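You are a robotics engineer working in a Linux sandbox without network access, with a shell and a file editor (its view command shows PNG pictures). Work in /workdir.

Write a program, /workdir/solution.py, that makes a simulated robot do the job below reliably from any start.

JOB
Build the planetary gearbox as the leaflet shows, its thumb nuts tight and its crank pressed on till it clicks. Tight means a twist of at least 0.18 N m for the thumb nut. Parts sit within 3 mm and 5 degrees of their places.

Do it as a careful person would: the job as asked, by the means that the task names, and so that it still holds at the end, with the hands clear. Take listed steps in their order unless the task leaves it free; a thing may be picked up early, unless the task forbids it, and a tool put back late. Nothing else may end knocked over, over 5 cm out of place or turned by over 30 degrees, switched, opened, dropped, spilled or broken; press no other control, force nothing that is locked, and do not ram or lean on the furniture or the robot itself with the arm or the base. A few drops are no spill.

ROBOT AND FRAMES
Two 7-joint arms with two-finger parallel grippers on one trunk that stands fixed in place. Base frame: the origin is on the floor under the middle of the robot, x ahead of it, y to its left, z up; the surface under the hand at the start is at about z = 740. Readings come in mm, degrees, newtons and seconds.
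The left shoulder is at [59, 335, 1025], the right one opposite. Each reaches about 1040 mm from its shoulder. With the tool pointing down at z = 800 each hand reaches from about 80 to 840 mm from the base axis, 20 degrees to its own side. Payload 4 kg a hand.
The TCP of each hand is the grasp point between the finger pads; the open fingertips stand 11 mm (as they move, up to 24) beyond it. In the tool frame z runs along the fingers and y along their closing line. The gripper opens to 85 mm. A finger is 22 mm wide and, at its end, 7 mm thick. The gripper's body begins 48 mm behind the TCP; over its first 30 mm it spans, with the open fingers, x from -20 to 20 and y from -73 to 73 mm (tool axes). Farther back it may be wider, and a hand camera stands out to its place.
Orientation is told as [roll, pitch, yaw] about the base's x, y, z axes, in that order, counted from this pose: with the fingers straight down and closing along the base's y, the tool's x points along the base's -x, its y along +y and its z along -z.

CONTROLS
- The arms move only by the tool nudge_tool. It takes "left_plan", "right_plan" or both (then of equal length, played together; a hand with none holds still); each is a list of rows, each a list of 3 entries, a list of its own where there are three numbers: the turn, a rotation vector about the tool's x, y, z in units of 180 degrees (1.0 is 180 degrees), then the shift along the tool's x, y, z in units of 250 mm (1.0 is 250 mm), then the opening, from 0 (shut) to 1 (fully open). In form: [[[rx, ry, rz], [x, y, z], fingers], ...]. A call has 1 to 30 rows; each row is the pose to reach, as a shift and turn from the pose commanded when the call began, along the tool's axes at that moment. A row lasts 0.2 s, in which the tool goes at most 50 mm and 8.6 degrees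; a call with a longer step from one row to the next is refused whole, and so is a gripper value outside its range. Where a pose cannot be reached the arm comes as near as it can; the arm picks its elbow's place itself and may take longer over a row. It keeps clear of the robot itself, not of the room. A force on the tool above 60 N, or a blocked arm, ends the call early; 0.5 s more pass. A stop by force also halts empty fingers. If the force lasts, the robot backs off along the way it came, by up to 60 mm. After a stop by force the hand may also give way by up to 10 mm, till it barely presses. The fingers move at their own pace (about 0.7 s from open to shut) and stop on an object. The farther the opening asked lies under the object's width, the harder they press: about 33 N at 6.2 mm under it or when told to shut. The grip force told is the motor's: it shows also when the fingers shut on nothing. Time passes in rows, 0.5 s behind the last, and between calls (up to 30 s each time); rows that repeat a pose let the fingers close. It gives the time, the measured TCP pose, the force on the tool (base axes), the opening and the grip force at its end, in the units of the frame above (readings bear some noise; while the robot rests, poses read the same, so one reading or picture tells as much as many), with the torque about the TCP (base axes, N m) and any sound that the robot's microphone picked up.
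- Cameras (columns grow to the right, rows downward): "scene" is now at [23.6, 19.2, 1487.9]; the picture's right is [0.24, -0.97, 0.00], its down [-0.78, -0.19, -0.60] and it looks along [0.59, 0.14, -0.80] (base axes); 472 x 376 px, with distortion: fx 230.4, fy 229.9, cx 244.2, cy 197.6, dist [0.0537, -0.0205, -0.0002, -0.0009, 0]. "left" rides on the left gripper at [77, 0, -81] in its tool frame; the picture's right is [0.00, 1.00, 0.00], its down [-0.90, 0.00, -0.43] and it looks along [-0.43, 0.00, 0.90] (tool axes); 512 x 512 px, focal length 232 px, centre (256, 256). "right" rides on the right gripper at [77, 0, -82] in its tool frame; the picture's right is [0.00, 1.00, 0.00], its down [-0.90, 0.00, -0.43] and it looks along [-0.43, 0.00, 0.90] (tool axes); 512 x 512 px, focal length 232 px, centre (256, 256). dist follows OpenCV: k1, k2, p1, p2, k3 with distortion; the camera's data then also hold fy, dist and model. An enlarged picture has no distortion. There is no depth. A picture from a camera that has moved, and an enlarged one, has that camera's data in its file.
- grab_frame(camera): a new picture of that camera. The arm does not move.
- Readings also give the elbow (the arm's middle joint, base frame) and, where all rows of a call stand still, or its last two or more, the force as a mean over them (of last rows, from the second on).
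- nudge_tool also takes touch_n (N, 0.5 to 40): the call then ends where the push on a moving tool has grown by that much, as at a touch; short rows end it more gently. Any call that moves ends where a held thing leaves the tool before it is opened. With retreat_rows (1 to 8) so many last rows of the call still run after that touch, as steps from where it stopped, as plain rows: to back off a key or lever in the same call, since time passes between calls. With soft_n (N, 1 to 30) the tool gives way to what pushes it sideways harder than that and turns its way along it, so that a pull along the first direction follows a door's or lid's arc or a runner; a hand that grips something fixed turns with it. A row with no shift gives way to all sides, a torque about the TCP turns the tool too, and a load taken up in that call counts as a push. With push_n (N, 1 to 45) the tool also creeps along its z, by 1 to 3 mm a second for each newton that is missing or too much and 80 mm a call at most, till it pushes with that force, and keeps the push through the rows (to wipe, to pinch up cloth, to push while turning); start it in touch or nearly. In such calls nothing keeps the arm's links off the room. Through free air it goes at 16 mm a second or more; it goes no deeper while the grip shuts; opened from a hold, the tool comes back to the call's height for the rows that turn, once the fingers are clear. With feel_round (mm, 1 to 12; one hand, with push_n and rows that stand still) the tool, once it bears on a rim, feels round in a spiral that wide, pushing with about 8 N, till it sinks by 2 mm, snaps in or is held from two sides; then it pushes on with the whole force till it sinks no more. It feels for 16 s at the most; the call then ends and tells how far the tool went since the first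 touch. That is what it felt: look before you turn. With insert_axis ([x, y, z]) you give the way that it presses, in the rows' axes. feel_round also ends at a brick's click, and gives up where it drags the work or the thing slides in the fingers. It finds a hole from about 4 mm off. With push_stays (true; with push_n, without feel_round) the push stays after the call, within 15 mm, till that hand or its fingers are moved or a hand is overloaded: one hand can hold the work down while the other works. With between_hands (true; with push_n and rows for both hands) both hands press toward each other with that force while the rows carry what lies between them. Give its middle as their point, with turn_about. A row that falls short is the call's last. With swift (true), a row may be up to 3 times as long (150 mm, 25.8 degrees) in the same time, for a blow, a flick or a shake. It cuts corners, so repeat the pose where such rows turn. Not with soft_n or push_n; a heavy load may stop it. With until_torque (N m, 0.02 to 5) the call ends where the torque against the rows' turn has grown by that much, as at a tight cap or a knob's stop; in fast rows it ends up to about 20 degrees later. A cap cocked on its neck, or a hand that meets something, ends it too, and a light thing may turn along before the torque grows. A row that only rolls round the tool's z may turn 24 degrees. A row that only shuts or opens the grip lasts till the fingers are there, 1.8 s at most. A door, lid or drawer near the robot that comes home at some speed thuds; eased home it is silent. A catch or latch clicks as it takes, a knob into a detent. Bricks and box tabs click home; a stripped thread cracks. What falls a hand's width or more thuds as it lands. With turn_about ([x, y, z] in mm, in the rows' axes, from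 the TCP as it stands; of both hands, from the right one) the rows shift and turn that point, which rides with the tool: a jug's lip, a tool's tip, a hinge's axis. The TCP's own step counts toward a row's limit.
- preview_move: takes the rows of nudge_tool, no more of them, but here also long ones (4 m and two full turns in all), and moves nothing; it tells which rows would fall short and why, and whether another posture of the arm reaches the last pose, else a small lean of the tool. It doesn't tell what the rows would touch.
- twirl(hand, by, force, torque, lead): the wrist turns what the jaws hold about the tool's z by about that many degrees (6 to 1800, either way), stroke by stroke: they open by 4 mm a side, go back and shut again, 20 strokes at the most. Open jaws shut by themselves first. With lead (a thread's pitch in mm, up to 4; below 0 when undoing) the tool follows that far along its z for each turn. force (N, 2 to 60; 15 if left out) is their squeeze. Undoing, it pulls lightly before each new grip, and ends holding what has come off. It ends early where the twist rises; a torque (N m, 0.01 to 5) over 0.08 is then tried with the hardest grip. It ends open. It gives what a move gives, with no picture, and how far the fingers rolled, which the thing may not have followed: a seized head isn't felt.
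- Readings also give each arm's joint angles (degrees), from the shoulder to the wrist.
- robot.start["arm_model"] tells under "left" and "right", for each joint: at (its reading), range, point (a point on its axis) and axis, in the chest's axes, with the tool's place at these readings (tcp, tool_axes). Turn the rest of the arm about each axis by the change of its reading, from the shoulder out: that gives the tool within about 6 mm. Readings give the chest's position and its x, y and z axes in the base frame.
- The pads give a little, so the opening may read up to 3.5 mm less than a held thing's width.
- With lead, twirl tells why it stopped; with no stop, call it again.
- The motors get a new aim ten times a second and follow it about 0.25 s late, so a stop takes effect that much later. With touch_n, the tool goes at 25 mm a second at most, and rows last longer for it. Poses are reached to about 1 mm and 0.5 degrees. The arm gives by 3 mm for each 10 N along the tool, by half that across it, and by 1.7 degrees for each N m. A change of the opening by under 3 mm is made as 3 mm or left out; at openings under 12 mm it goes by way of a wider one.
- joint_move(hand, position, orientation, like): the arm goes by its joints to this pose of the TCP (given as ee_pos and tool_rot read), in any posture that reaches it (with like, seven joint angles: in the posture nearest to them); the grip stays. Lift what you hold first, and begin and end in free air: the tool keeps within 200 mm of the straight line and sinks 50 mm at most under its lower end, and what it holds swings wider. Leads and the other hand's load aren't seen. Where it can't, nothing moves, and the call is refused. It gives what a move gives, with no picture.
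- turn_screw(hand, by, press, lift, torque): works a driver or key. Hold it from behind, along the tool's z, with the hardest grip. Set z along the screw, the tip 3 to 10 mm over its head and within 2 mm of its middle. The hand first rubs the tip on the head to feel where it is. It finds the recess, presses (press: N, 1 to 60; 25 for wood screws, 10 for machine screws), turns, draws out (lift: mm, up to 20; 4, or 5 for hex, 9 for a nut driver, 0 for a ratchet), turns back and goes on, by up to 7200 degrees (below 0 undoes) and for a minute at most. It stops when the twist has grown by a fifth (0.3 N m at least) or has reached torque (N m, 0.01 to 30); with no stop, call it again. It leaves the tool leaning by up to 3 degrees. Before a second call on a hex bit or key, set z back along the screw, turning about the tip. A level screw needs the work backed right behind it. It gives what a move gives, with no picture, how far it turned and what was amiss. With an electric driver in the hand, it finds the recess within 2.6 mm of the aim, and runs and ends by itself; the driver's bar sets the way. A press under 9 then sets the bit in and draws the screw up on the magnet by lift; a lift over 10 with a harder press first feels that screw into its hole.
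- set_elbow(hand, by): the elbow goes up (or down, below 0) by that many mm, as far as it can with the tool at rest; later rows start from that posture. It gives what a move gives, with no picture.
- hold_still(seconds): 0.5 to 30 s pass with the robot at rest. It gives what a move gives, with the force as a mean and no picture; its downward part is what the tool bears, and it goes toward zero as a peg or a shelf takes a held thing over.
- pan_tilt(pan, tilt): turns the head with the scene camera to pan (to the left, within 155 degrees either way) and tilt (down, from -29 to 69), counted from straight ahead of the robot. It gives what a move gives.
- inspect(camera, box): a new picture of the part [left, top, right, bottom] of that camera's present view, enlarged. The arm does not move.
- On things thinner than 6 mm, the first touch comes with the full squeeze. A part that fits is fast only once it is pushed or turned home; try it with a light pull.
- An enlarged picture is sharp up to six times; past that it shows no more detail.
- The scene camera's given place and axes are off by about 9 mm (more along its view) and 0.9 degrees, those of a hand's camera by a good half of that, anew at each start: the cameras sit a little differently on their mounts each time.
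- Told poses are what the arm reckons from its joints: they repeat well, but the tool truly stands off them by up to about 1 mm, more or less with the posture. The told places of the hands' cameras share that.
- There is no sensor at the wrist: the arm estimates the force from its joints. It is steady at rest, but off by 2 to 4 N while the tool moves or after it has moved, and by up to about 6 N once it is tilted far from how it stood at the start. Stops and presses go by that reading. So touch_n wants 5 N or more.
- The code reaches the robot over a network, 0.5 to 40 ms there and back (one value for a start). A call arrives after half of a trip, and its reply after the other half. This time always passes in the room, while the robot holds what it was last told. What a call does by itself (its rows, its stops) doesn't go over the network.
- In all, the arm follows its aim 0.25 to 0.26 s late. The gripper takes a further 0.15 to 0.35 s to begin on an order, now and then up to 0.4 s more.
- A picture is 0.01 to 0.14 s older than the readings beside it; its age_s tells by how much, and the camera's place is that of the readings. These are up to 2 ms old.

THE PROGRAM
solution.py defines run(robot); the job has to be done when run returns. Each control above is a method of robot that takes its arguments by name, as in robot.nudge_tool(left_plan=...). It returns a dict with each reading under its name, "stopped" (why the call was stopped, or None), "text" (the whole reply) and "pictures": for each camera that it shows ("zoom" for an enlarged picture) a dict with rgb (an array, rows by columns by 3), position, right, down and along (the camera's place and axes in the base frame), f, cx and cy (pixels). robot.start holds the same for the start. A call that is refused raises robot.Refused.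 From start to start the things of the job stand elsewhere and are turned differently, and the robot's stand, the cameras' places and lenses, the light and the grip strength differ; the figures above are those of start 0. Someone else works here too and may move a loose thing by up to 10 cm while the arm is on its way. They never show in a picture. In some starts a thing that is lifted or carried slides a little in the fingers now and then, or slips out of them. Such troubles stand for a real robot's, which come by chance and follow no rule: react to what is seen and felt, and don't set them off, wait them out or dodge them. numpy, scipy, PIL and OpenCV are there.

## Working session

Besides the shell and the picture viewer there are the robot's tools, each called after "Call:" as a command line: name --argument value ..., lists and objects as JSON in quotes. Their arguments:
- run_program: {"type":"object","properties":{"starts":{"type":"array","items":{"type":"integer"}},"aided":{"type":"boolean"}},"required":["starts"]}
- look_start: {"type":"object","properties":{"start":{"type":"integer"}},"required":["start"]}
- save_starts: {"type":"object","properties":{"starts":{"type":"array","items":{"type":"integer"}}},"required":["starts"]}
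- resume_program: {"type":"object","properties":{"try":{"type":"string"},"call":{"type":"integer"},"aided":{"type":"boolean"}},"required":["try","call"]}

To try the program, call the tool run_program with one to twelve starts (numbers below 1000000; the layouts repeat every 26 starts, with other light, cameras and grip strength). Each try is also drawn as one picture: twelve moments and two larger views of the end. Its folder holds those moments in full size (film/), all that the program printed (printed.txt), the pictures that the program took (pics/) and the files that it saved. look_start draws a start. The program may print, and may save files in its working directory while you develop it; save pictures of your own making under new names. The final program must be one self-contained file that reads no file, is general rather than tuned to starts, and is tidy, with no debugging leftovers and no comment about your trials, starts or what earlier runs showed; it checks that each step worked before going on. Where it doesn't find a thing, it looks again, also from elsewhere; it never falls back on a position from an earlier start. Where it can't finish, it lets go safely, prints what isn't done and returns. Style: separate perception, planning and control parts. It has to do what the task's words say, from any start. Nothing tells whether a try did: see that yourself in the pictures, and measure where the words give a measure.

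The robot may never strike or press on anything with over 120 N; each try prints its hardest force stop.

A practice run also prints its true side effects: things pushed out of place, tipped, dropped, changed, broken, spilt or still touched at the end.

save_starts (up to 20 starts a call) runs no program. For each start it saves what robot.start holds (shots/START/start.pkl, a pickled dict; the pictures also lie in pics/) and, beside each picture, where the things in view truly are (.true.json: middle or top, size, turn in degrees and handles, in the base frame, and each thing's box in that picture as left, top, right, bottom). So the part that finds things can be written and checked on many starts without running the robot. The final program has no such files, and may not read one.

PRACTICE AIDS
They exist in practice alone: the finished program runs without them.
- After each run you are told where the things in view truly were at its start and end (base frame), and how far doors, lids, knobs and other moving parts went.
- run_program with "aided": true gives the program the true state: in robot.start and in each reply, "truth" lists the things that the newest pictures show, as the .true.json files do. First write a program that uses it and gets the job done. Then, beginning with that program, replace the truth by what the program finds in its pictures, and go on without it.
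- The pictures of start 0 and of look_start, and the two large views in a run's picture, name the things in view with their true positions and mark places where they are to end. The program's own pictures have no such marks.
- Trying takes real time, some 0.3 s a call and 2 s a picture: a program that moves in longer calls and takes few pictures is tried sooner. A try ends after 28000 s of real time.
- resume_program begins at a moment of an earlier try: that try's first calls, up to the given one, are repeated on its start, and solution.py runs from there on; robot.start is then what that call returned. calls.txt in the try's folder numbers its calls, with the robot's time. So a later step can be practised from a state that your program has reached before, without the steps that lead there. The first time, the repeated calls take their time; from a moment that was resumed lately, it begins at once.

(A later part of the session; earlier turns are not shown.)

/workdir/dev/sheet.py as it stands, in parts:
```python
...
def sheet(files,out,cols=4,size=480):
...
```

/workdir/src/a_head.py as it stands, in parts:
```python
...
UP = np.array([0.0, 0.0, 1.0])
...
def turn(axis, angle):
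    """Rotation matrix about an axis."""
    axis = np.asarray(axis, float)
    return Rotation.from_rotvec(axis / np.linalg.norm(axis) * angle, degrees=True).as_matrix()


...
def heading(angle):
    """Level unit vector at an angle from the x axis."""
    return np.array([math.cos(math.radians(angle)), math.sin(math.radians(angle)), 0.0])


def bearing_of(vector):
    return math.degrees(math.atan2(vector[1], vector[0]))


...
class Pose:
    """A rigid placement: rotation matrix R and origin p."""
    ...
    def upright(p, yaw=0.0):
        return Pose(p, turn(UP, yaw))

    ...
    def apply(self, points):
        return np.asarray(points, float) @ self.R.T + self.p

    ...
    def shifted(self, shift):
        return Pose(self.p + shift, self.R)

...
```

```bash
cd /workdir; cat > src/b_solids.py <<'E'

# ======================================================================================
# Shapes: solids with a distance field and with edges that a camera can see
# ======================================================================================

def sample_polygon(corners, spacing):
    """Evenly spread points on a closed polygon, with the direction of their sides."""
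    corners = np.asarray(corners, float)
    sides = np.roll(corners, -1, axis=0) - corners
    lengths = np.linalg.norm(sides, axis=1)
    ends = np.cumsum(lengths)
    count = max(8, round(ends[-1] / spacing))
    along = (np.arange(count) + 0.5) * ends[-1] / count
    side = np.searchsorted(ends, along)
    directions = sides[side] / lengths[side, None]
    return corners[side] + directions * (along - ends[side] + lengths[side])[:, None], directions


def circle(radius, x=0.0, y=0.0, start=0.0, end=360.0, count=72):
    angles = np.radians(np.linspace(start, end, count, endpoint=end - start < 360))
    return np.c_[x + radius * np.cos(angles), y + radius * np.sin(angles)]


def turned_outline(outline, angle):
    return np.asarray(outline, float) @ turn(UP, angle)[:2, :2].T


def toothed_outline(flank, teeth):
    """Outline of a gear; flank lists (radius, half width) of a tooth from the inside out."""
    side = [(math.sqrt(r * r - w * w), w) for r, w in flank]
    tooth = [(x, -w) for x, w in side] + side[::-1]
    return np.vstack([turned_outline(tooth, 360 * i / teeth) for i in range(teeth)])


class Field:
    """Signed distance to a flat region; polygons within polygons are holes."""

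    CELL = 0.1

    def __init__(self, *polygons):
        corners = np.vstack(polygons)
        self.low, self.high = corners.min(0) - 3, corners.max(0) + 3
        columns, rows = np.ceil((self.high - self.low) / self.CELL).astype(int) + 1
        inside = np.zeros((rows, columns), np.uint8)
        fine = [np.round((np.asarray(p) - self.low) / self.CELL * 16).astype(np.int32) for p in polygons]
        cv2.fillPoly(inside, fine, 1, shift=4)
        outward = cv2.distanceTransform(1 - inside, cv2.DIST_L2, 5)
        inward = cv2.distanceTransform(inside, cv2.DIST_L2, 5)
        self.values = (outward - np.maximum(inward - 1, 0)) * self.CELL

    def __call__(self, a, b):
        a_in, b_in = np.clip(a, self.low[0], self.high[0]), np.clip(b, self.low[1], self.high[1])
        near = self.values[np.rint((b_in - self.low[1]) / self.CELL).astype(int),
                           np.rint((a_in - self.low[0]) / self.CELL).astype(int)]
        beyond = np.hypot(a - a_in, b - b_in)
        return np.where(beyond > 0, np.hypot(near, beyond), near)


class Prism:
    """An outline, with holes, drawn up from one height to another."""

    def __init__(self, outline, bottom, top, holes=(), edges=True):
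        self.loops = [np.asarray(loop, float) for loop in (outline, *holes)]
        self.bottom, self.top, self.has_edges = bottom, top, edges
        self.field = Field(*self.loops)

    def distance(self, points):
        across = self.field(points[:, 0], points[:, 1])
        along = np.maximum(self.bottom - points[:, 2], points[:, 2] - self.top)
        return np.where((across > 0) & (along > 0), np.hypot(across, along), np.maximum(across, along))

    def edges(self, spacing):
        if not self.has_edges:
            return []
        found = [level_edge(loop, z, spacing) for loop in self.loops for z in (self.bottom, self.top)]
        for loop in self.loops:
            ahead, behind = np.roll(loop, -1, axis=0) - loop, loop - np.roll(loop, 1, axis=0)
            cosine = (ahead * behind).sum(1) / np.linalg.norm(ahead, axis=1) / np.linalg.norm(behind, axis=1)
            found += [upright_edge(corner, self.bottom, self.top, spacing) for corner in loop[cosine < 0.7]]
        return found

    def contours(self, eye, spacing):
        return []


class Lathe:
    """A profile of (radius, height) turned about an upright axis."""

    def __init__(self, profile, at=(0.0, 0.0)):
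        self.profile, self.at = np.asarray(profile, float), np.asarray(at, float)
        self.field = Field(np.where(self.profile[:, :1] > 0, self.profile, self.profile - [2, 0]))

    def distance(self, points):
        return self.field(np.hypot(*(points[:, :2] - self.at).T), points[:, 2])

    def edges(self, spacing):
        return [level_edge(circle(r, *self.at, count=180), z, spacing) for r, z in self.profile if r > 0]

    def contours(self, eye, spacing):
        """The lines along which the cylinders turn away from the eye."""
        away = eye[:2] - self.at
        found = []
        for (r, z0), (r1, z1) in zip(self.profile, np.roll(self.profile, -1, axis=0)):
            if r == r1 and 0 < r < np.linalg.norm(away) and z1 - z0 > spacing:
                half = math.degrees(math.acos(r / np.linalg.norm(away)))
                found += [upright_edge(self.at + r * heading(bearing_of(away) + side * half)[:2], z0, z1, spacing)
                          for side in (-1, 1)]
        return found


def level_edge(outline, z, spacing):
    points, directions = sample_polygon(outline, spacing)
    return np.c_[points, np.full(len(points), z)], np.c_[directions, np.zeros(len(points))]


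def upright_edge(corner, bottom, top, spacing):
    heights = np.arange(bottom + spacing / 2, top, spacing)
    return np.c_[np.tile(corner, (len(heights), 1)), heights], np.tile(UP, (len(heights), 1))


class Shape:
    """A union of solids. Marks are further (outline, height) pairs that show as edges."""

    def __init__(self, solids, spacing, marks=()):
        self.solids, self.spacing = solids, spacing
        edges = [level_edge(outline, z, spacing) for outline, z in marks]
        for solid in solids:
            for points, directions in solid.edges(spacing):
                bare = np.ones(len(points), bool)
                for other in solids:
                    if other is not solid:
                        bare &= other.distance(points) > 0.11
                edges.append((points[bare], directions[bare]))
        self.points = np.vstack([points for points, _ in edges])
        self.directions = np.vstack([directions for _, directions in edges])
        self.middle = (self.points.min(0) + self.points.max(0)) / 2
        self.radius = float(np.linalg.norm(self.points - self.middle, axis=1).max())

    def distance(self, points):
        return np.min([solid.distance(points) for solid in self.solids], axis=0)

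    def hides(self, points, eye, margin=-0.09):
        """Which of the points the shape hides from the eye; all in the shape's own frame."""
        rays = eye - points
        length = np.linalg.norm(rays, axis=1)
        rays /= length[:, None]
        nearest = ((self.middle - points) * rays).sum(1)
        miss = ((self.middle - points) ** 2).sum(1) - nearest ** 2
        half = np.sqrt(np.maximum((self.radius + 2) ** 2 - miss, 0))
        gone, end = np.maximum(nearest - half, 0.3), np.minimum(nearest + half, length)
        hidden = np.zeros(len(points), bool)
        live = np.flatnonzero(gone < end)
        while len(live):
            room = self.distance(points[live] + rays[live] * gone[live, None])
            hidden[live] = room < margin
            gone[live] += np.maximum(room - max(margin, 0), 0.5)
            live = live[~hidden[live] & (gone[live] < end[live])]
        return hidden

    def edges_seen_from(self, eye):
        contours = [line for solid in self.solids for line in solid.contours(eye, self.spacing)]
        points = np.vstack([self.points] + [p for p, _ in contours])
        directions = np.vstack([self.directions] + [d for _, d in contours])
        seen = ~self.hides(points, eye)
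        return points[seen], directions[seen]

E
cat > src/d_fit.py <<'E'

# ======================================================================================
# Perception: pictures, and fitting a shape's edges to them
# ======================================================================================

class Picture:
    """A hand camera's picture, with the pose and the opening that the hand had."""

    def __init__(self, data, arm, tool, opening):
        self.rgb = np.ascontiguousarray(data["rgb"])
        self.f, self.centre = data["f"], np.array([data["cx"], data["cy"]]) - 0.5
        self.arm, self.tool, self.opening = arm, tool, opening
        self.size = np.array(self.rgb.shape[1::-1])
        self._smooth = {}

    @property
    def camera(self):
        return self.tool @ self.arm.mount

    def project(self, points):
        local = self.camera.local(points)
        return self.centre + self.f * local[..., :2] / np.maximum(local[..., 2:], 1e-3)

    def on_level(self, pixels, z):
        """Where the rays through these pixels meet the height z."""
        flat = (np.asarray(pixels, float) - self.centre) / self.f
        rays = np.concatenate([flat, np.ones_like(flat[..., :1])], axis=-1) @ self.camera.R.T
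        return self.camera.p + rays * (z - self.camera.p[2]) / np.minimum(rays[..., 2:], -1e-3)

    def shows(self, pixels, border=0):
        return ((pixels >= border) & (pixels <= self.size - 1 - border)).all(-1)

    def pixel_size(self, point):
        return float(self.camera.local(point)[2]) / self.f

    def colours(self, pixels, blur=1.0):
        """Colours at an array of pixels of two axes."""
        if blur not in self._smooth:
            self._smooth[blur] = cv2.GaussianBlur(self.rgb.astype(np.float32), (0, 0), blur)
        pixels = pixels.astype(np.float32)
        return cv2.remap(self._smooth[blur], pixels[..., 0], pixels[..., 1], cv2.INTER_LINEAR,
                         borderMode=cv2.BORDER_REPLICATE)

    def contrast(self, pixels, normals, blur):
        """How strongly the colour changes across the given lines, from 0 to 1."""
        ahead = self.colours(pixels + normals * blur, blur)
        behind = self.colours(pixels - normals * blur, blur)
        step = np.linalg.norm(ahead - behind, axis=-1) / np.sqrt((ahead + behind).mean(-1) + 40)
        return step ** 2 / (step ** 2 + 0.8 ** 2)


class Trace:
    """The edges of a shape that one picture should show, and the edges found near them."""

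    def __init__(self, shape, pose, picture, others=()):
        self.picture = picture
        eye = picture.camera.p
        points, directions = shape.edges_seen_from(pose.local(eye))
        keep = picture.shows(picture.project(pose.apply(points)), 3)
        rays = points - pose.local(eye)
        keep &= np.abs((rays * directions).sum(1)) < 0.97 * np.linalg.norm(rays, axis=1)
        for other, at in (*others, *finger_solids(picture.tool, picture.opening)):
            keep[keep] = ~other.hides(at.local(pose.apply(points[keep])), at.local(eye),
                                      0.6 if other is FINGER else -0.09)
        self.points, self.directions = points[keep], directions[keep]
        self.aim(pose)

    def aim(self, pose):
        world = pose.apply(self.points)
        self.pixels = self.picture.project(world)
        along = self.picture.project(world + 0.05 * self.directions @ pose.R.T) - self.pixels
        self.normals = along[:, ::-1] * [1, -1] / np.linalg.norm(along, axis=1, keepdims=True)

    def scan(self, pose, reach):
        """Finds the edges within reach (mm) across each sample."""
        self.aim(pose)
        self.pixel = self.picture.pixel_size(pose.apply(self.points.mean(0)))
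        count = int(reach / self.pixel) + 3
        offsets = np.arange(-count, count + 1.0)
        colours = self.picture.colours(self.pixels[:, None] + self.normals[:, None] * offsets[:, None])
        step = np.linalg.norm(colours[:, 2:] - colours[:, :-2], axis=2) / np.sqrt(2 * colours[:, 1:-1].mean(2) + 40)
        before, here, after = step[:, :-2], step[:, 1:-1], step[:, 2:]
        peak = (here > before) & (here >= after)
        self.offsets = offsets[2:-2] + np.where(peak, 0.5 * (before - after) / np.minimum(before - 2 * here + after, -1e-6), 0)
        self.strengths = peak * here ** 3 / (here ** 3 + 0.6 ** 3)

    def residuals(self, pose, width):
        """For each sample: the way (mm) to its edge, the edge's weight, and the direction that closes the way."""
        camera = self.picture.camera
        world = pose.apply(self.points)
        moved = ((self.picture.project(world) - self.pixels) * self.normals).sum(1)
        gaps = self.offsets - moved[:, None]
        weights = self.strengths * np.exp(-0.5 * (gaps / max(width / self.pixel, 0.7)) ** 2)
        total = weights.sum(1)
        local = camera.local(world)
        pull = np.c_[self.normals, -(self.normals * local[:, :2]).sum(1) / local[:, 2]] @ camera.R.T
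        gap = (weights * gaps).sum(1) / np.maximum(total, 1e-9) * local[:, 2] / self.picture.f
        return gap, total / (total + 0.2), pull

    def support(self, pose):
        """The share of the samples that lie on an edge."""
        return float(np.mean(self.residuals(pose, 0.1)[1])) / 0.83 if len(self.points) else 0.0


def narrowing(reach):
    """Matching widths (mm) from coarse to fine."""
    return np.geomspace(reach / 2, 0.08, 22)


def fit_pose(shape, pose, pictures, spread, reach=1.0, others=(), about=None):
    """Refines a pose from the edges in the pictures; returns it with the share of edges found.

    spread tells how far it may be off along x, y, z (mm) and about them (degrees); 0 holds it.
    """
    spread = np.r_[spread[:3], np.radians(spread[3:])]
    free = spread > 0
    pivot = shape.middle if about is None else about
    total = np.zeros(6)
    for search in (reach, min(reach, 0.4)):
        traces = [trace for trace in (Trace(shape, pose, p, others) for p in pictures) if len(trace.points) > 10]
        if not traces:
            return pose, 0.0
        for trace in traces:
            trace.scan(pose, search * 1.5)
        for width in narrowing(search):
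            centre = pose.apply(pivot)
            normal, right = np.diag(spread[free] ** -2), -total[free] / spread[free] ** 2
            for trace in traces:
                gap, weight, pull = trace.residuals(pose, width)
                rows = np.c_[pull, np.cross(pose.apply(trace.points) - centre, pull)][:, free]
                weight = weight / 0.4 ** 2
                normal += rows.T @ (rows * weight[:, None])
                right += rows.T @ (gap * weight)
            step = np.zeros(6)
            step[free] = np.linalg.solve(normal, right)
            total += step
            pose = pose.turned(Rotation.from_rotvec(step[3:]).as_matrix(), centre).shifted(step[:3])
    return pose, float(np.mean([trace.support(pose) for trace in traces]))


def search_pose(shape, pose, picture, shifts, turns=(0.0,), others=(), axis=UP, about=None):
    """The best of a grid of poses: each of the shifts with each of the turns about the axis."""
    shifts = np.asarray(shifts, float)
    pixel = picture.pixel_size(pose.apply(shape.middle))
    steps = np.linalg.norm(shifts[1:] - shifts[0], axis=1)
    blur = max(1.0, round(0.4 * steps.min() / pixel)) if len(steps) else 1.5
    best = (-1.0, pose)
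    for angle in turns:
        turned = pose.turned(turn(axis, angle), about)
        trace = Trace(shape, turned, picture, others)
        if len(trace.points) < 10:
            continue
        some = slice(None, None, max(1, len(trace.points) // 350))
        pixels = picture.project(turned.apply(trace.points[some])[None] + shifts[:, None])
        scores = picture.contrast(pixels, trace.normals[some], blur).mean(1)
        if scores.max() > best[0]:
            best = (float(scores.max()), turned.shifted(shifts[scores.argmax()]))
    return best[1], best[0]


def shift_grid(reach, step, first=(1, 0, 0), second=(0, 1, 0)):
    line = np.arange(-round(reach / step), round(reach / step) + 1) * step
    return np.array([a * np.asarray(first) + b * np.asarray(second) for a in line for b in line])

E
cat > dev/shapes_p.py <<'E'
# parametric shapes for geometry fitting
P=dict(
 bearing=dict(R=14,r=6.1,h=8,c=.5,so=12.2,si=8.0),
 spacer=dict(R=7.5,r=3.25,h=12,c=.5,ci=1.0),
 bush=dict(R=6,r=4.2,h=22,c=.5,F=9,fh=1.5,ci=.5),
 planet=dict(R=11,r=6.2,h=21,c=.5,th=12,tc=1.2,w0=1.9,w1=2.05,w2=1.55,w3=.55,rt=17.2,rr=11.9),
 sun=dict(th=12,tc=1.2,r1=11.8,z1=17,r2=9,z2=23,r3=6,z3=39,hx=5.77,h=49,hc=1.2,c=.6,ht=4.6),
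 carrier=dict(R=19,r=6.5,h=10,w=9,pr=4,pt=35,pc=1.5,ptop=2.8,pp=30),
 ring=dict(R=55,h=27,b=15,lr=9,hole=3.3,lp=62,rr=48,rt=41.5,w0=1.1,w1=3.2,c=1.2),
 bridge=dict(R=19,pk=14.3,pz=3,r=6.7,h=8,w=7,lr=9.5,hole=3.3,lp=62),
 base=dict(h=8,a=76,b=72,off=8,cr=12,lp=62,pr=3,pt=64,pc=1.2,ptop=2,sr=6,sz=16,sc=1,ar=4,at=40,ac=1.5,atop=2.8),
)
def tube(R,r,h,c,ci): return [(r+ci,0),(R-c,0),(R,c),(R,h-c),(R-c,h),(r+ci,h),(r,h-ci),(r,ci)]
def pin(r,z0,z1,c,top): return [(0,z0),(r,z0),(r,z1-c),(top,z1),(0,z1)]
def teeth(p,q): 
    o=toothed_outline([(q['rr'],q['w0']),(13.4,q['w1']),(15,q['w2']),(q['rt'],q['w3'])],12)
    return Prism(o,p['tc'],p['th']-p['tc'])
def make(n,p):
    g=type('G',(),p)
    if n=='bearing': return Shape([Lathe(tube(g.R,g.r,g.h,g.c,g.c))],.6,[(circle(r),z) for r in (g.so,g.si) for z in (0,g.h)])
    if n=='spacer': return Shape([Lathe(tube(g.R,g.r,g.h,g.c,g.ci))],.5)
    if n=='bush': return Shape([Lathe([(g.r,0),(g.F,0),(g.F,g.fh-.4),(g.F-.4,g.fh),(g.R,g.fh),(g.R,g.h-g.c),(g.R-g.c,g.h),(g.r+g.ci,g.h),(g.r,g.h-g.ci)])],.5)
    if n=='planet': return Shape([Lathe([(g.r,0),(g.R,0),(g.R,g.h-g.c),(g.R-g.c,g.h),(g.r+g.c,g.h),(g.r,g.h-g.c)]),teeth(p,p)],.6)
    if n=='sun': return Shape([Lathe([(0,0),(g.r1,0),(g.r1,g.z1-g.c),(g.r1-g.c,g.z1),(g.r2,g.z1),(g.r2,g.z2-g.c),(g.r2-g.c,g.z2),(g.r3,g.z2),(g.r3,g.z3-g.c),(g.r3-g.c,g.z3),(0,g.z3)]),teeth(p,P['planet']),Prism(circle(g.hx,count=6),g.z3,g.h-g.hc),Prism(circle(g.ht,count=6),g.h-g.hc,g.h)],.6)
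    if n=='carrier':
        arm=np.vstack([[[10,-g.w]],circle(g.w,g.pp,0,-90,90,9),[[10,g.w]]])
        return Shape([Lathe([(g.r,0),(g.R,0),(g.R,g.h),(g.r,g.h)])]+[Prism(turned_outline(arm,a),0,g.h) for a in (30,150,270)]+[Lathe(pin(g.pr,g.h,g.pt,g.pc,g.ptop),g.pp*heading(a)[:2]) for a in (30,150,270)],.8)
    if n=='ring':
        gap=turned_outline(toothed_outline([(g.rt,g.w1),(g.rr,g.w0)],36),5)
        return Shape([Prism(circle(g.R,count=180),g.b,g.h,[gap])]+[Lathe([(g.hole,0),(g.lr,0),(g.lr,g.h),(g.hole,g.h)],g.lp*heading(a)[:2]) for a in (90,210,330)],1.2)
    if n=='bridge':
        arm=[(16,-g.w),(56,-g.w),(56,g.w),(16,g.w)]
        return Shape([Lathe([(g.r,0),(g.R,0),(g.R,g.h),(g.pk,g.h),(g.pk,g.pz),(g.r,g.pz)])]+[Prism(turned_outline(arm,a),0,g.h) for a in (90,210,330)]+[Lathe([(g.hole,0),(g.lr,0),(g.lr,g.h),(g.hole,g.h)],g.lp*heading(a)[:2]) for a in (90,210,330)],1.0)
    if n=='base':
        o=np.vstack([circle(g.cr,sx*(g.a-g.cr),g.off+sy*(g.b-g.cr),a,a+90,7) for sx,sy,a in ((1,1,0),(-1,1,90),(-1,-1,180),(1,-1,270))])
        return Shape([Prism(o,0,g.h),Lathe([(0,g.h),(g.sr,g.h),(g.sr,g.sz-g.sc),(g.sr-g.sc,g.sz),(g.ar,g.sz),(g.ar,g.at-g.ac),(g.atop,g.at),(0,g.at)])]+[Lathe(pin(g.pr,g.h,g.pt,g.pc,g.ptop),g.lp*heading(a)[:2]) for a in (90,210,330)],.8)
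E
cat > dev/g5.py <<'E'
import sys; sys.path.insert(0,'dev')
for f in ('src/a_head.py','src/b_solids.py','src/d_fit.py','dev/shapes_p.py'): exec(open(f).read())
import pickle
np.set_printoptions(precision=2,suppress=True,linewidth=170)
FINGER=None
def finger_solids(*a): return []
out=pickle.load(open('runs/008_start11/geo.pkl','rb'))['out']
x=np.load('dev/cal11read.npy'); M=Rotation.from_euler('xyz',[-25.48,0,90],degrees=True).as_matrix()
class A: mount=Pose(np.array([76.8,0,-81.8])+M@x[:3],M@Rotation.from_rotvec(x[3:6],degrees=True).as_matrix())
PICS={}
for t,c,p,R,j in out: PICS.setdefault(t if t!='cal' else 'bearing',[]).append(Picture(c,A,Pose(p,R),85))
PICS['bearing']=[PICS['bearing'][i] for i in (0,3,8)]
INIT=dict(bearing=(510.2,172.3,0),sun=(485.4,98.3,178),spacer=(459.3,186.5,0),bush=(466.8,-142,0),planet=(526.9,-141.1,-132),carrier=(594.6,519.3,92),ring=(593.5,350.3,-98),base=(637.3,131.2,-80),bridge=(770.7,324.5,-70))
def overlay(sh,pose,pic,others=(),scale=1.3,crop=True):
    tr=Trace(sh,pose,pic,others); im=pic.rgb[:,:,::-1].copy()
    lo,hi=np.zeros(2),pic.size.astype(float)
    if crop and len(tr.pixels):
        c=(tr.pixels.min(0)+tr.pixels.max(0))/2; h=(tr.pixels.max(0)-tr.pixels.min(0)).max()/2+15; lo,hi=c-h,c+h
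    s=640/(hi-lo).max(); im=cv2.warpAffine(im,np.array([[s,0,-lo[0]*s],[0,s,-lo[1]*s]]),(640,640),flags=cv2.INTER_CUBIC)
    for u,v in (tr.pixels-lo)*s: cv2.circle(im,(int(u*16),int(v*16)),14,(0,255,0),-1,cv2.LINE_AA,4)
    return im
def fit_geometry(n,pics,poses,names,reach=1.0):
    p=P[n]
    for rnd,rc in enumerate((reach,reach/2,.3)):
        sh=make(n,p)
        tr=[Trace(sh,po,pi) for po,pi in zip(poses,pics)]
        for t,po in zip(tr,poses): t.scan(po,rc*1.5)
        # derivative of samples wrt params via nearest samples of perturbed shape
        from scipy.spatial import cKDTree
        D=[]
        for k in names:
            q=dict(p); q[k]+=.04; s2=make(n,q); d=[]
            for t,po in zip(tr,poses):
                con=[l for so in s2.solids for l in so.contours(po.local(t.picture.camera.p),s2.spacing)]
                pts=np.vstack([s2.points]+[a for a,_ in con]); dirs=np.vstack([s2.directions]+[a for _,a in con])
                dd,ii=cKDTree(np.c_[pts,np.abs(dirs)]).query(np.c_[t.points,np.abs(t.directions)])
                v=pts[ii]-t.points; v-=t.directions*(v*t.directions).sum(1,keepdims=True); v[np.linalg.norm(v,axis=1)>.09]=0
                d.append(v/.04)
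            D.append(d)
        K=len(names); tot=np.zeros(K); dev=np.zeros((len(pics),3))
        for w in narrowing(rc):
            m=K+3+3*len(pics); H=np.zeros((m,m)); b=np.zeros(m)
            H[range(K),range(K)]=1; H[K+2,K+2]=1
            for i,(t,po) in enumerate(zip(tr,poses)):
                gap,wt,pull=t.residuals(po,w); J=np.zeros((len(gap),m))
                for k in range(K): J[:,k]=(pull*(D[k][i]@po.R.T)).sum(1)
                J[:,K:K+2]=pull[:,:2]; J[:,K+2]=np.cross(po.apply(t.points)-po.p,pull)[:,2]/30; J[:,K+3+3*i:K+6+3*i]=pull
                H+=J.T@(J*wt[:,None])/.16; b+=J.T@(gap*wt)/.16
                sl=slice(K+3+3*i,K+6+3*i); H[sl,sl]+=np.eye(3)/.1**2; b[sl]-=dev[i]/.1**2
            st=np.linalg.solve(H,b); tot+=st[:K]; dev+=st[K+3:].reshape(-1,3)
            for i,t in enumerate(tr):
                for k in range(K): t.points=t.points+D[k][i]*st[k]
                poses[i]=poses[i].turned(turn(UP,np.degrees(st[K+2]/30))).shifted(np.r_[st[K:K+2],0]+st[K+3+3*i:K+6+3*i])
        for k,v in zip(names,tot): p[k]+=v
        if rnd<2: poses=[po.shifted(-d) for po,d in zip(poses,dev)]
    print(n,{k:round(float(p[k]),2) for k in names},poses[0].p,round(poses[0].yaw,2),'dev',dev.ravel(),[round(t.support(po),2) for t,po in zip(tr,poses)])
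    return poses
if __name__=='__main__':
    ims=[]
    for n in sys.argv[1:]:
        sh=make(n,P[n]); x,y,a=INIT[n]; pose=Pose.upright([x,y,740],a)
        pose,_=search_pose(sh,pose,PICS[n][0],shift_grid(14,.7))
        pose,q=fit_pose(sh,pose,PICS[n][:1],[3,3,0,0,0,3],1.5)
        poses=fit_geometry(n,PICS[n],[pose]*3,list(P[n]),1.2)
        sh=make(n,P[n]); ims.append(np.hstack([overlay(sh,po,pi) for po,pi in zip(poses,PICS[n])]))
    cv2.imwrite('pics/sheet.png',np.vstack(ims))
E
time python3 dev/g5.py bearing spacer bush; time python3 dev/g5.py planet sun carrier
```

```text
bearing {'R': 13.99, 'r': 6.05, 'h': 8.02, 'c': 0.48, 'so': 12.16, 'si': 7.99} [510.3  172.14 740.04] -0.88 dev [ 0.1  -0.05  0.04  0.01 -0.1  -0.02 -0.11  0.15  0.01] [0.87, 0.87, 0.94]
spacer {'R': 7.52, 'r': 3.22, 'h': 11.92, 'c': 0.5, 'ci': 1.03} [459.42 186.31 740.01] 0.67 dev [ 0.06 -0.14  0.01 -0.13  0.09 -0.13  0.07  0.05  0.01] [0.98, 0.89, 0.9]
bush {'R': 5.98, 'r': 4.02, 'h': 21.82, 'c': 0.01, 'F': 8.95, 'fh': 2.3, 'ci': -0.16} [ 466.77 -142.02  740.  ] 0.79 dev [-0.02 -0.05  0.    0.03  0.07  0.03 -0.01 -0.02 -0.01] [0.77, 0.87, 0.85]
planet {'R': 10.52, 'r': 6.18, 'h': 20.19, 'c': 0.0, 'th': 11.38, 'tc': 1.25, 'w0': 2.02, 'w1': 2.1, 'w2': 1.92, 'w3': 0.64, 'rt': 17.2, 'rr': 12.18} [ 526.91 -141.08  740.  ] -132.41 dev [-0.02  0.05  0.   -0.01 -0.05 -0.    0.04 -0.01 -0.  ] [0.98, 0.81, 0.82]
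sun {'th': 11.31, 'tc': 0.57, 'r1': 11.53, 'z1': 18.23, 'r2': 8.94, 'z2': 23.47, 'r3': 5.75, 'z3': 38.48, 'hx': 5.3, 'h': 49.05, 'hc': 1.41, 'c': -0.02, 'ht': 4.12} [485.2   98.5  740.09] 178.35 dev [ 0.   -0.13  0.09  0.06  0.28  0.02 -0.06 -0.15 -0.12] [0.78, 0.68, 0.7]
carrier {'R': 18.96, 'r': 6.08, 'h': 10.96, 'w': 8.89, 'pr': 3.8, 'pt': 35.52, 'pc': 1.71, 'ptop': 2.63, 'pp': 29.94} [594.72 519.16 739.99] 92.43 dev [ 0.06 -0.04 -0.01 -0.13  0.18 -0.08  0.06 -0.14 -0.15] [0.86, 0.82, 0.86]
real	0m4.608s
user	0m3.982s
sys	0m0.780s

real	0m10.916s
user	0m12.057s
sys	0m0.519s
```

```bash
cd /workdir; ls -la . src dev runs; cat src/a_head.py src/b_solids.py
```

```text
.:
total 40
drwxr-xr-x  8 agent agent 4096 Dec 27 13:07 .
drwxr-xr-x 22 root  root  4096 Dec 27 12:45 ..
drwxr-xr-x  2 agent agent 4096 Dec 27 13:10 dev
drwxr-xr-x  2 agent agent 4096 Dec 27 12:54 pics
drwxr-xr-x 15 agent agent 4096 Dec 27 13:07 runs
drwxr-xr-x 15 agent agent 4096 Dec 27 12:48 shots
-rw-r--r--  1 agent agent 3930 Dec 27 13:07 solution.py
drwxr-xr-x  2 agent agent 4096 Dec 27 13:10 src
drwxr-xr-x  3 agent agent 4096 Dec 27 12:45 start0

dev:
total 72
drwxr-xr-x 2 agent agent 4096 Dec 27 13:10 .
drwxr-xr-x 8 agent agent 4096 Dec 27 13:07 ..
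-rw-r--r-- 1 agent agent 2253 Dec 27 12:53 base0.py
-rw-r--r-- 1 agent agent 3090 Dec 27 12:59 base1.py
-rw-r--r-- 1 agent agent  176 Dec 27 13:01 cal11.npy
-rw-r--r-- 1 agent agent  176 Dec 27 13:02 cal11read.npy
-rw-r--r-- 1 agent agent 2068 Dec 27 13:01 g0.py
-rw-r--r-- 1 agent agent  841 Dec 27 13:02 g1.py
-rw-r--r-- 1 agent agent  437 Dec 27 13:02 g2.py
-rw-r--r-- 1 agent agent 2129 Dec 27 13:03 g3.py
-rw-r--r-- 1 agent agent  522 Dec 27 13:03 g4.py
-rw-r--r-- 1 agent agent 4201 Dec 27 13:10 g5.py
-rw-r--r-- 1 agent agent  592 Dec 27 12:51 mosaic.py
-rw-r--r-- 1 agent agent  980 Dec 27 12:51 ov.py
-rw-r--r-- 1 agent agent  680 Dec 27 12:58 ov2.py
-rw-r--r-- 1 agent agent 3147 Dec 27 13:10 shapes_p.py
-rw-r--r-- 1 agent agent  875 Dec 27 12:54 sheet.py

runs:
total 60
drwxr-xr-x 15 agent agent 4096 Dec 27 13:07 .
drwxr-xr-x  8 agent agent 4096 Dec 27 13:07 ..
drwxr-xr-x  4 agent agent 4096 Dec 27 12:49 002_start0
drwxr-xr-x  4 agent agent 4096 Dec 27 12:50 003_start0
drwxr-xr-x  4 agent agent 4096 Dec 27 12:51 004_start0
drwxr-xr-x  4 agent agent 4096 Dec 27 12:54 005_start0
drwxr-xr-x  4 agent agent 4096 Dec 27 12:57 006_start0
drwxr-xr-x  4 agent agent 4096 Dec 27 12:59 007_start11
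drwxr-xr-x  4 agent agent 4096 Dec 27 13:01 008_start11
drwxr-xr-x  4 agent agent 4096 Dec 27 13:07 009_start10
drwxr-xr-x  4 agent agent 4096 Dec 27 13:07 009_start12
drwxr-xr-x  4 agent agent 4096 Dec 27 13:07 009_start2
drwxr-xr-x  4 agent agent 4096 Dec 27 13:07 009_start4
drwxr-xr-x  4 agent agent 4096 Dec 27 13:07 009_start5
drwxr-xr-x  4 agent agent 4096 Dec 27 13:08 009_start7

src:
total 28
drwxr-xr-x 2 agent agent 4096 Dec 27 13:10 .
drwxr-xr-x 8 agent agent 4096 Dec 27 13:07 ..
-rw-r--r-- 1 agent agent 2771 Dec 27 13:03 a_head.py
-rw-r--r-- 1 agent agent 7736 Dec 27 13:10 b_solids.py
-rw-r--r-- 1 agent agent 8123 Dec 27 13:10 d_fit.py
"""Builds the planetary gearbox of the leaflet.

The file has five parts: geometry, the shapes of the kit, perception, planning and control;
the job at the end ties them together. Lengths are in mm, angles in degrees, forces in N.
"""
import itertools
import math

import cv2
import numpy as np
from scipy.spatial.transform import Rotation


# ======================================================================================
# Geometry
# ======================================================================================

TABLE_Z = 740.0
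UP = np.array([0.0, 0.0, 1.0])
TOOL_DOWN = np.diag([-1.0, 1.0, -1.0])


def turn(axis, angle):
    """Rotation matrix about an axis."""
    axis = np.asarray(axis, float)
    return Rotation.from_rotvec(axis / np.linalg.norm(axis) * angle, degrees=True).as_matrix()


def rotation_vector(matrix):
    return Rotation.from_matrix(matrix).as_rotvec(degrees=True)


def angle_between(a, b):
    """Angle of the turn that takes one rotation matrix to another."""
    return float(np.linalg.norm(rotation_vector(a.T @ b)))


def wrap(angle, period=360.0):
    return (angle + period / 2) % period - period / 2


def heading(angle):
    """Level unit vector at an angle from the x axis."""
    return np.array([math.cos(math.radians(angle)), math.sin(math.radians(angle)), 0.0])


def bearing_of(vector):
    return math.degrees(math.atan2(vector[1], vector[0]))


def level_distance(a, b):
    return math.hypot(a[0] - b[0], a[1] - b[1])


class Pose:
    """A rigid placement: rotation matrix R and origin p."""

    def __init__(self, p=(0.0, 0.0, 0.0), R=None):
        self.p = np.array(p, float)
        self.R = np.eye(3) if R is None else np.array(R, float)

    @staticmethod
    def upright(p, yaw=0.0):
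        return Pose(p, turn(UP, yaw))

    def __matmul__(self, other):
        return Pose(self.apply(other.p), self.R @ other.R)

    def apply(self, points):
        return np.asarray(points, float) @ self.R.T + self.p

    def local(self, points):
        return (np.asarray(points, float) - self.p) @ self.R

    def inverse(self):
        return Pose(-self.R.T @ self.p, self.R.T)

    def shifted(self, shift):
        return Pose(self.p + shift, self.R)

    def raised(self, height):
        return self.shifted(UP * height)

    def turned(self, rotation, about=None):
        about = self.p if about is None else np.asarray(about, float)
        return Pose(about + rotation @ (self.p - about), rotation @ self.R)

    @property
    def yaw(self):
        return math.degrees(math.atan2(self.R[1, 0] - self.R[0, 1], self.R[0, 0] + self.R[1, 1]))

    @property
    def lean(self):
        """Angle of the z axis from the vertical."""
        return math.degrees(math.acos(np.clip(self.R[2, 2], -1, 1)))


# ======================================================================================
# Shapes: solids with a distance field and with edges that a camera can see
# ======================================================================================

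def sample_polygon(corners, spacing):
    """Evenly spread points on a closed polygon, with the direction of their sides."""
    corners = np.asarray(corners, float)
    sides = np.roll(corners, -1, axis=0) - corners
    lengths = np.linalg.norm(sides, axis=1)
    ends = np.cumsum(lengths)
    count = max(8, round(ends[-1] / spacing))
    along = (np.arange(count) + 0.5) * ends[-1] / count
    side = np.searchsorted(ends, along)
    directions = sides[side] / lengths[side, None]
    return corners[side] + directions * (along - ends[side] + lengths[side])[:, None], directions


def circle(radius, x=0.0, y=0.0, start=0.0, end=360.0, count=72):
    angles = np.radians(np.linspace(start, end, count, endpoint=end - start < 360))
    return np.c_[x + radius * np.cos(angles), y + radius * np.sin(angles)]


def turned_outline(outline, angle):
    return np.asarray(outline, float) @ turn(UP, angle)[:2, :2].T


def toothed_outline(flank, teeth):
    """Outline of a gear; flank lists (radius, half width) of a tooth from the inside out."""
    side = [(math.sqrt(r * r - w * w), w) for r, w in flank]
    tooth = [(x, -w) for x, w in side] + side[::-1]
    return np.vstack([turned_outline(tooth, 360 * i / teeth) for i in range(teeth)])


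class Field:
    """Signed distance to a flat region; polygons within polygons are holes."""

    CELL = 0.1

    def __init__(self, *polygons):
        corners = np.vstack(polygons)
        self.low, self.high = corners.min(0) - 3, corners.max(0) + 3
        columns, rows = np.ceil((self.high - self.low) / self.CELL).astype(int) + 1
        inside = np.zeros((rows, columns), np.uint8)
        fine = [np.round((np.asarray(p) - self.low) / self.CELL * 16).astype(np.int32) for p in polygons]
        cv2.fillPoly(inside, fine, 1, shift=4)
        outward = cv2.distanceTransform(1 - inside, cv2.DIST_L2, 5)
        inward = cv2.distanceTransform(inside, cv2.DIST_L2, 5)
        self.values = (outward - np.maximum(inward - 1, 0)) * self.CELL

    def __call__(self, a, b):
        a_in, b_in = np.clip(a, self.low[0], self.high[0]), np.clip(b, self.low[1], self.high[1])
        near = self.values[np.rint((b_in - self.low[1]) / self.CELL).astype(int),
                           np.rint((a_in - self.low[0]) / self.CELL).astype(int)]
        beyond = np.hypot(a - a_in, b - b_in)
        return np.where(beyond > 0, np.hypot(near, beyond), near)


class Prism:
    """An outline, with holes, drawn up from one height to another."""

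    def __init__(self, outline, bottom, top, holes=(), edges=True):
        self.loops = [np.asarray(loop, float) for loop in (outline, *holes)]
        self.bottom, self.top, self.has_edges = bottom, top, edges
        self.field = Field(*self.loops)

    def distance(self, points):
        across = self.field(points[:, 0], points[:, 1])
        along = np.maximum(self.bottom - points[:, 2], points[:, 2] - self.top)
        return np.where((across > 0) & (along > 0), np.hypot(across, along), np.maximum(across, along))

    def edges(self, spacing):
        if not self.has_edges:
            return []
        found = [level_edge(loop, z, spacing) for loop in self.loops for z in (self.bottom, self.top)]
        for loop in self.loops:
            ahead, behind = np.roll(loop, -1, axis=0) - loop, loop - np.roll(loop, 1, axis=0)
            cosine = (ahead * behind).sum(1) / np.linalg.norm(ahead, axis=1) / np.linalg.norm(behind, axis=1)
            found += [upright_edge(corner, self.bottom, self.top, spacing) for corner in loop[cosine < 0.7]]
        return found

    def contours(self, eye, spacing):
        return []


class Lathe:
    """A profile of (radius, height) turned about an upright axis."""

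    def __init__(self, profile, at=(0.0, 0.0)):
        self.profile, self.at = np.asarray(profile, float), np.asarray(at, float)
        self.field = Field(np.where(self.profile[:, :1] > 0, self.profile, self.profile - [2, 0]))

    def distance(self, points):
        return self.field(np.hypot(*(points[:, :2] - self.at).T), points[:, 2])

    def edges(self, spacing):
        return [level_edge(circle(r, *self.at, count=180), z, spacing) for r, z in self.profile if r > 0]

    def contours(self, eye, spacing):
        """The lines along which the cylinders turn away from the eye."""
        away = eye[:2] - self.at
        found = []
        for (r, z0), (r1, z1) in zip(self.profile, np.roll(self.profile, -1, axis=0)):
            if r == r1 and 0 < r < np.linalg.norm(away) and z1 - z0 > spacing:
                half = math.degrees(math.acos(r / np.linalg.norm(away)))
                found += [upright_edge(self.at + r * heading(bearing_of(away) + side * half)[:2], z0, z1, spacing)
                          for side in (-1, 1)]
        return found


def level_edge(outline, z, spacing):
    points, directions = sample_polygon(outline, spacing)
    return np.c_[points, np.full(len(points), z)], np.c_[directions, np.zeros(len(points))]


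def upright_edge(corner, bottom, top, spacing):
    heights = np.arange(bottom + spacing / 2, top, spacing)
    return np.c_[np.tile(corner, (len(heights), 1)), heights], np.tile(UP, (len(heights), 1))


class Shape:
    """A union of solids. Marks are further (outline, height) pairs that show as edges."""

    def __init__(self, solids, spacing, marks=()):
        self.solids, self.spacing = solids, spacing
        edges = [level_edge(outline, z, spacing) for outline, z in marks]
        for solid in solids:
            for points, directions in solid.edges(spacing):
                bare = np.ones(len(points), bool)
                for other in solids:
                    if other is not solid:
                        bare &= other.distance(points) > 0.11
                edges.append((points[bare], directions[bare]))
        self.points = np.vstack([points for points, _ in edges])
        self.directions = np.vstack([directions for _, directions in edges])
        self.middle = (self.points.min(0) + self.points.max(0)) / 2
        self.radius = float(np.linalg.norm(self.points - self.middle, axis=1).max())

    def distance(self, points):
        return np.min([solid.distance(points) for solid in self.solids], axis=0)

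    def hides(self, points, eye, margin=-0.09):
        """Which of the points the shape hides from the eye; all in the shape's own frame."""
        rays = eye - points
        length = np.linalg.norm(rays, axis=1)
        rays /= length[:, None]
        nearest = ((self.middle - points) * rays).sum(1)
        miss = ((self.middle - points) ** 2).sum(1) - nearest ** 2
        half = np.sqrt(np.maximum((self.radius + 2) ** 2 - miss, 0))
        gone, end = np.maximum(nearest - half, 0.3), np.minimum(nearest + half, length)
        hidden = np.zeros(len(points), bool)
        live = np.flatnonzero(gone < end)
        while len(live):
            room = self.distance(points[live] + rays[live] * gone[live, None])
            hidden[live] = room < margin
            gone[live] += np.maximum(room - max(margin, 0), 0.5)
            live = live[~hidden[live] & (gone[live] < end[live])]
        return hidden

    def edges_seen_from(self, eye):
        contours = [line for solid in self.solids for line in solid.contours(eye, self.spacing)]
        points = np.vstack([self.points] + [p for p, _ in contours])
        directions = np.vstack([self.directions] + [d for _, d in contours])
        seen = ~self.hides(points, eye)
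        return points[seen], directions[seen]
```

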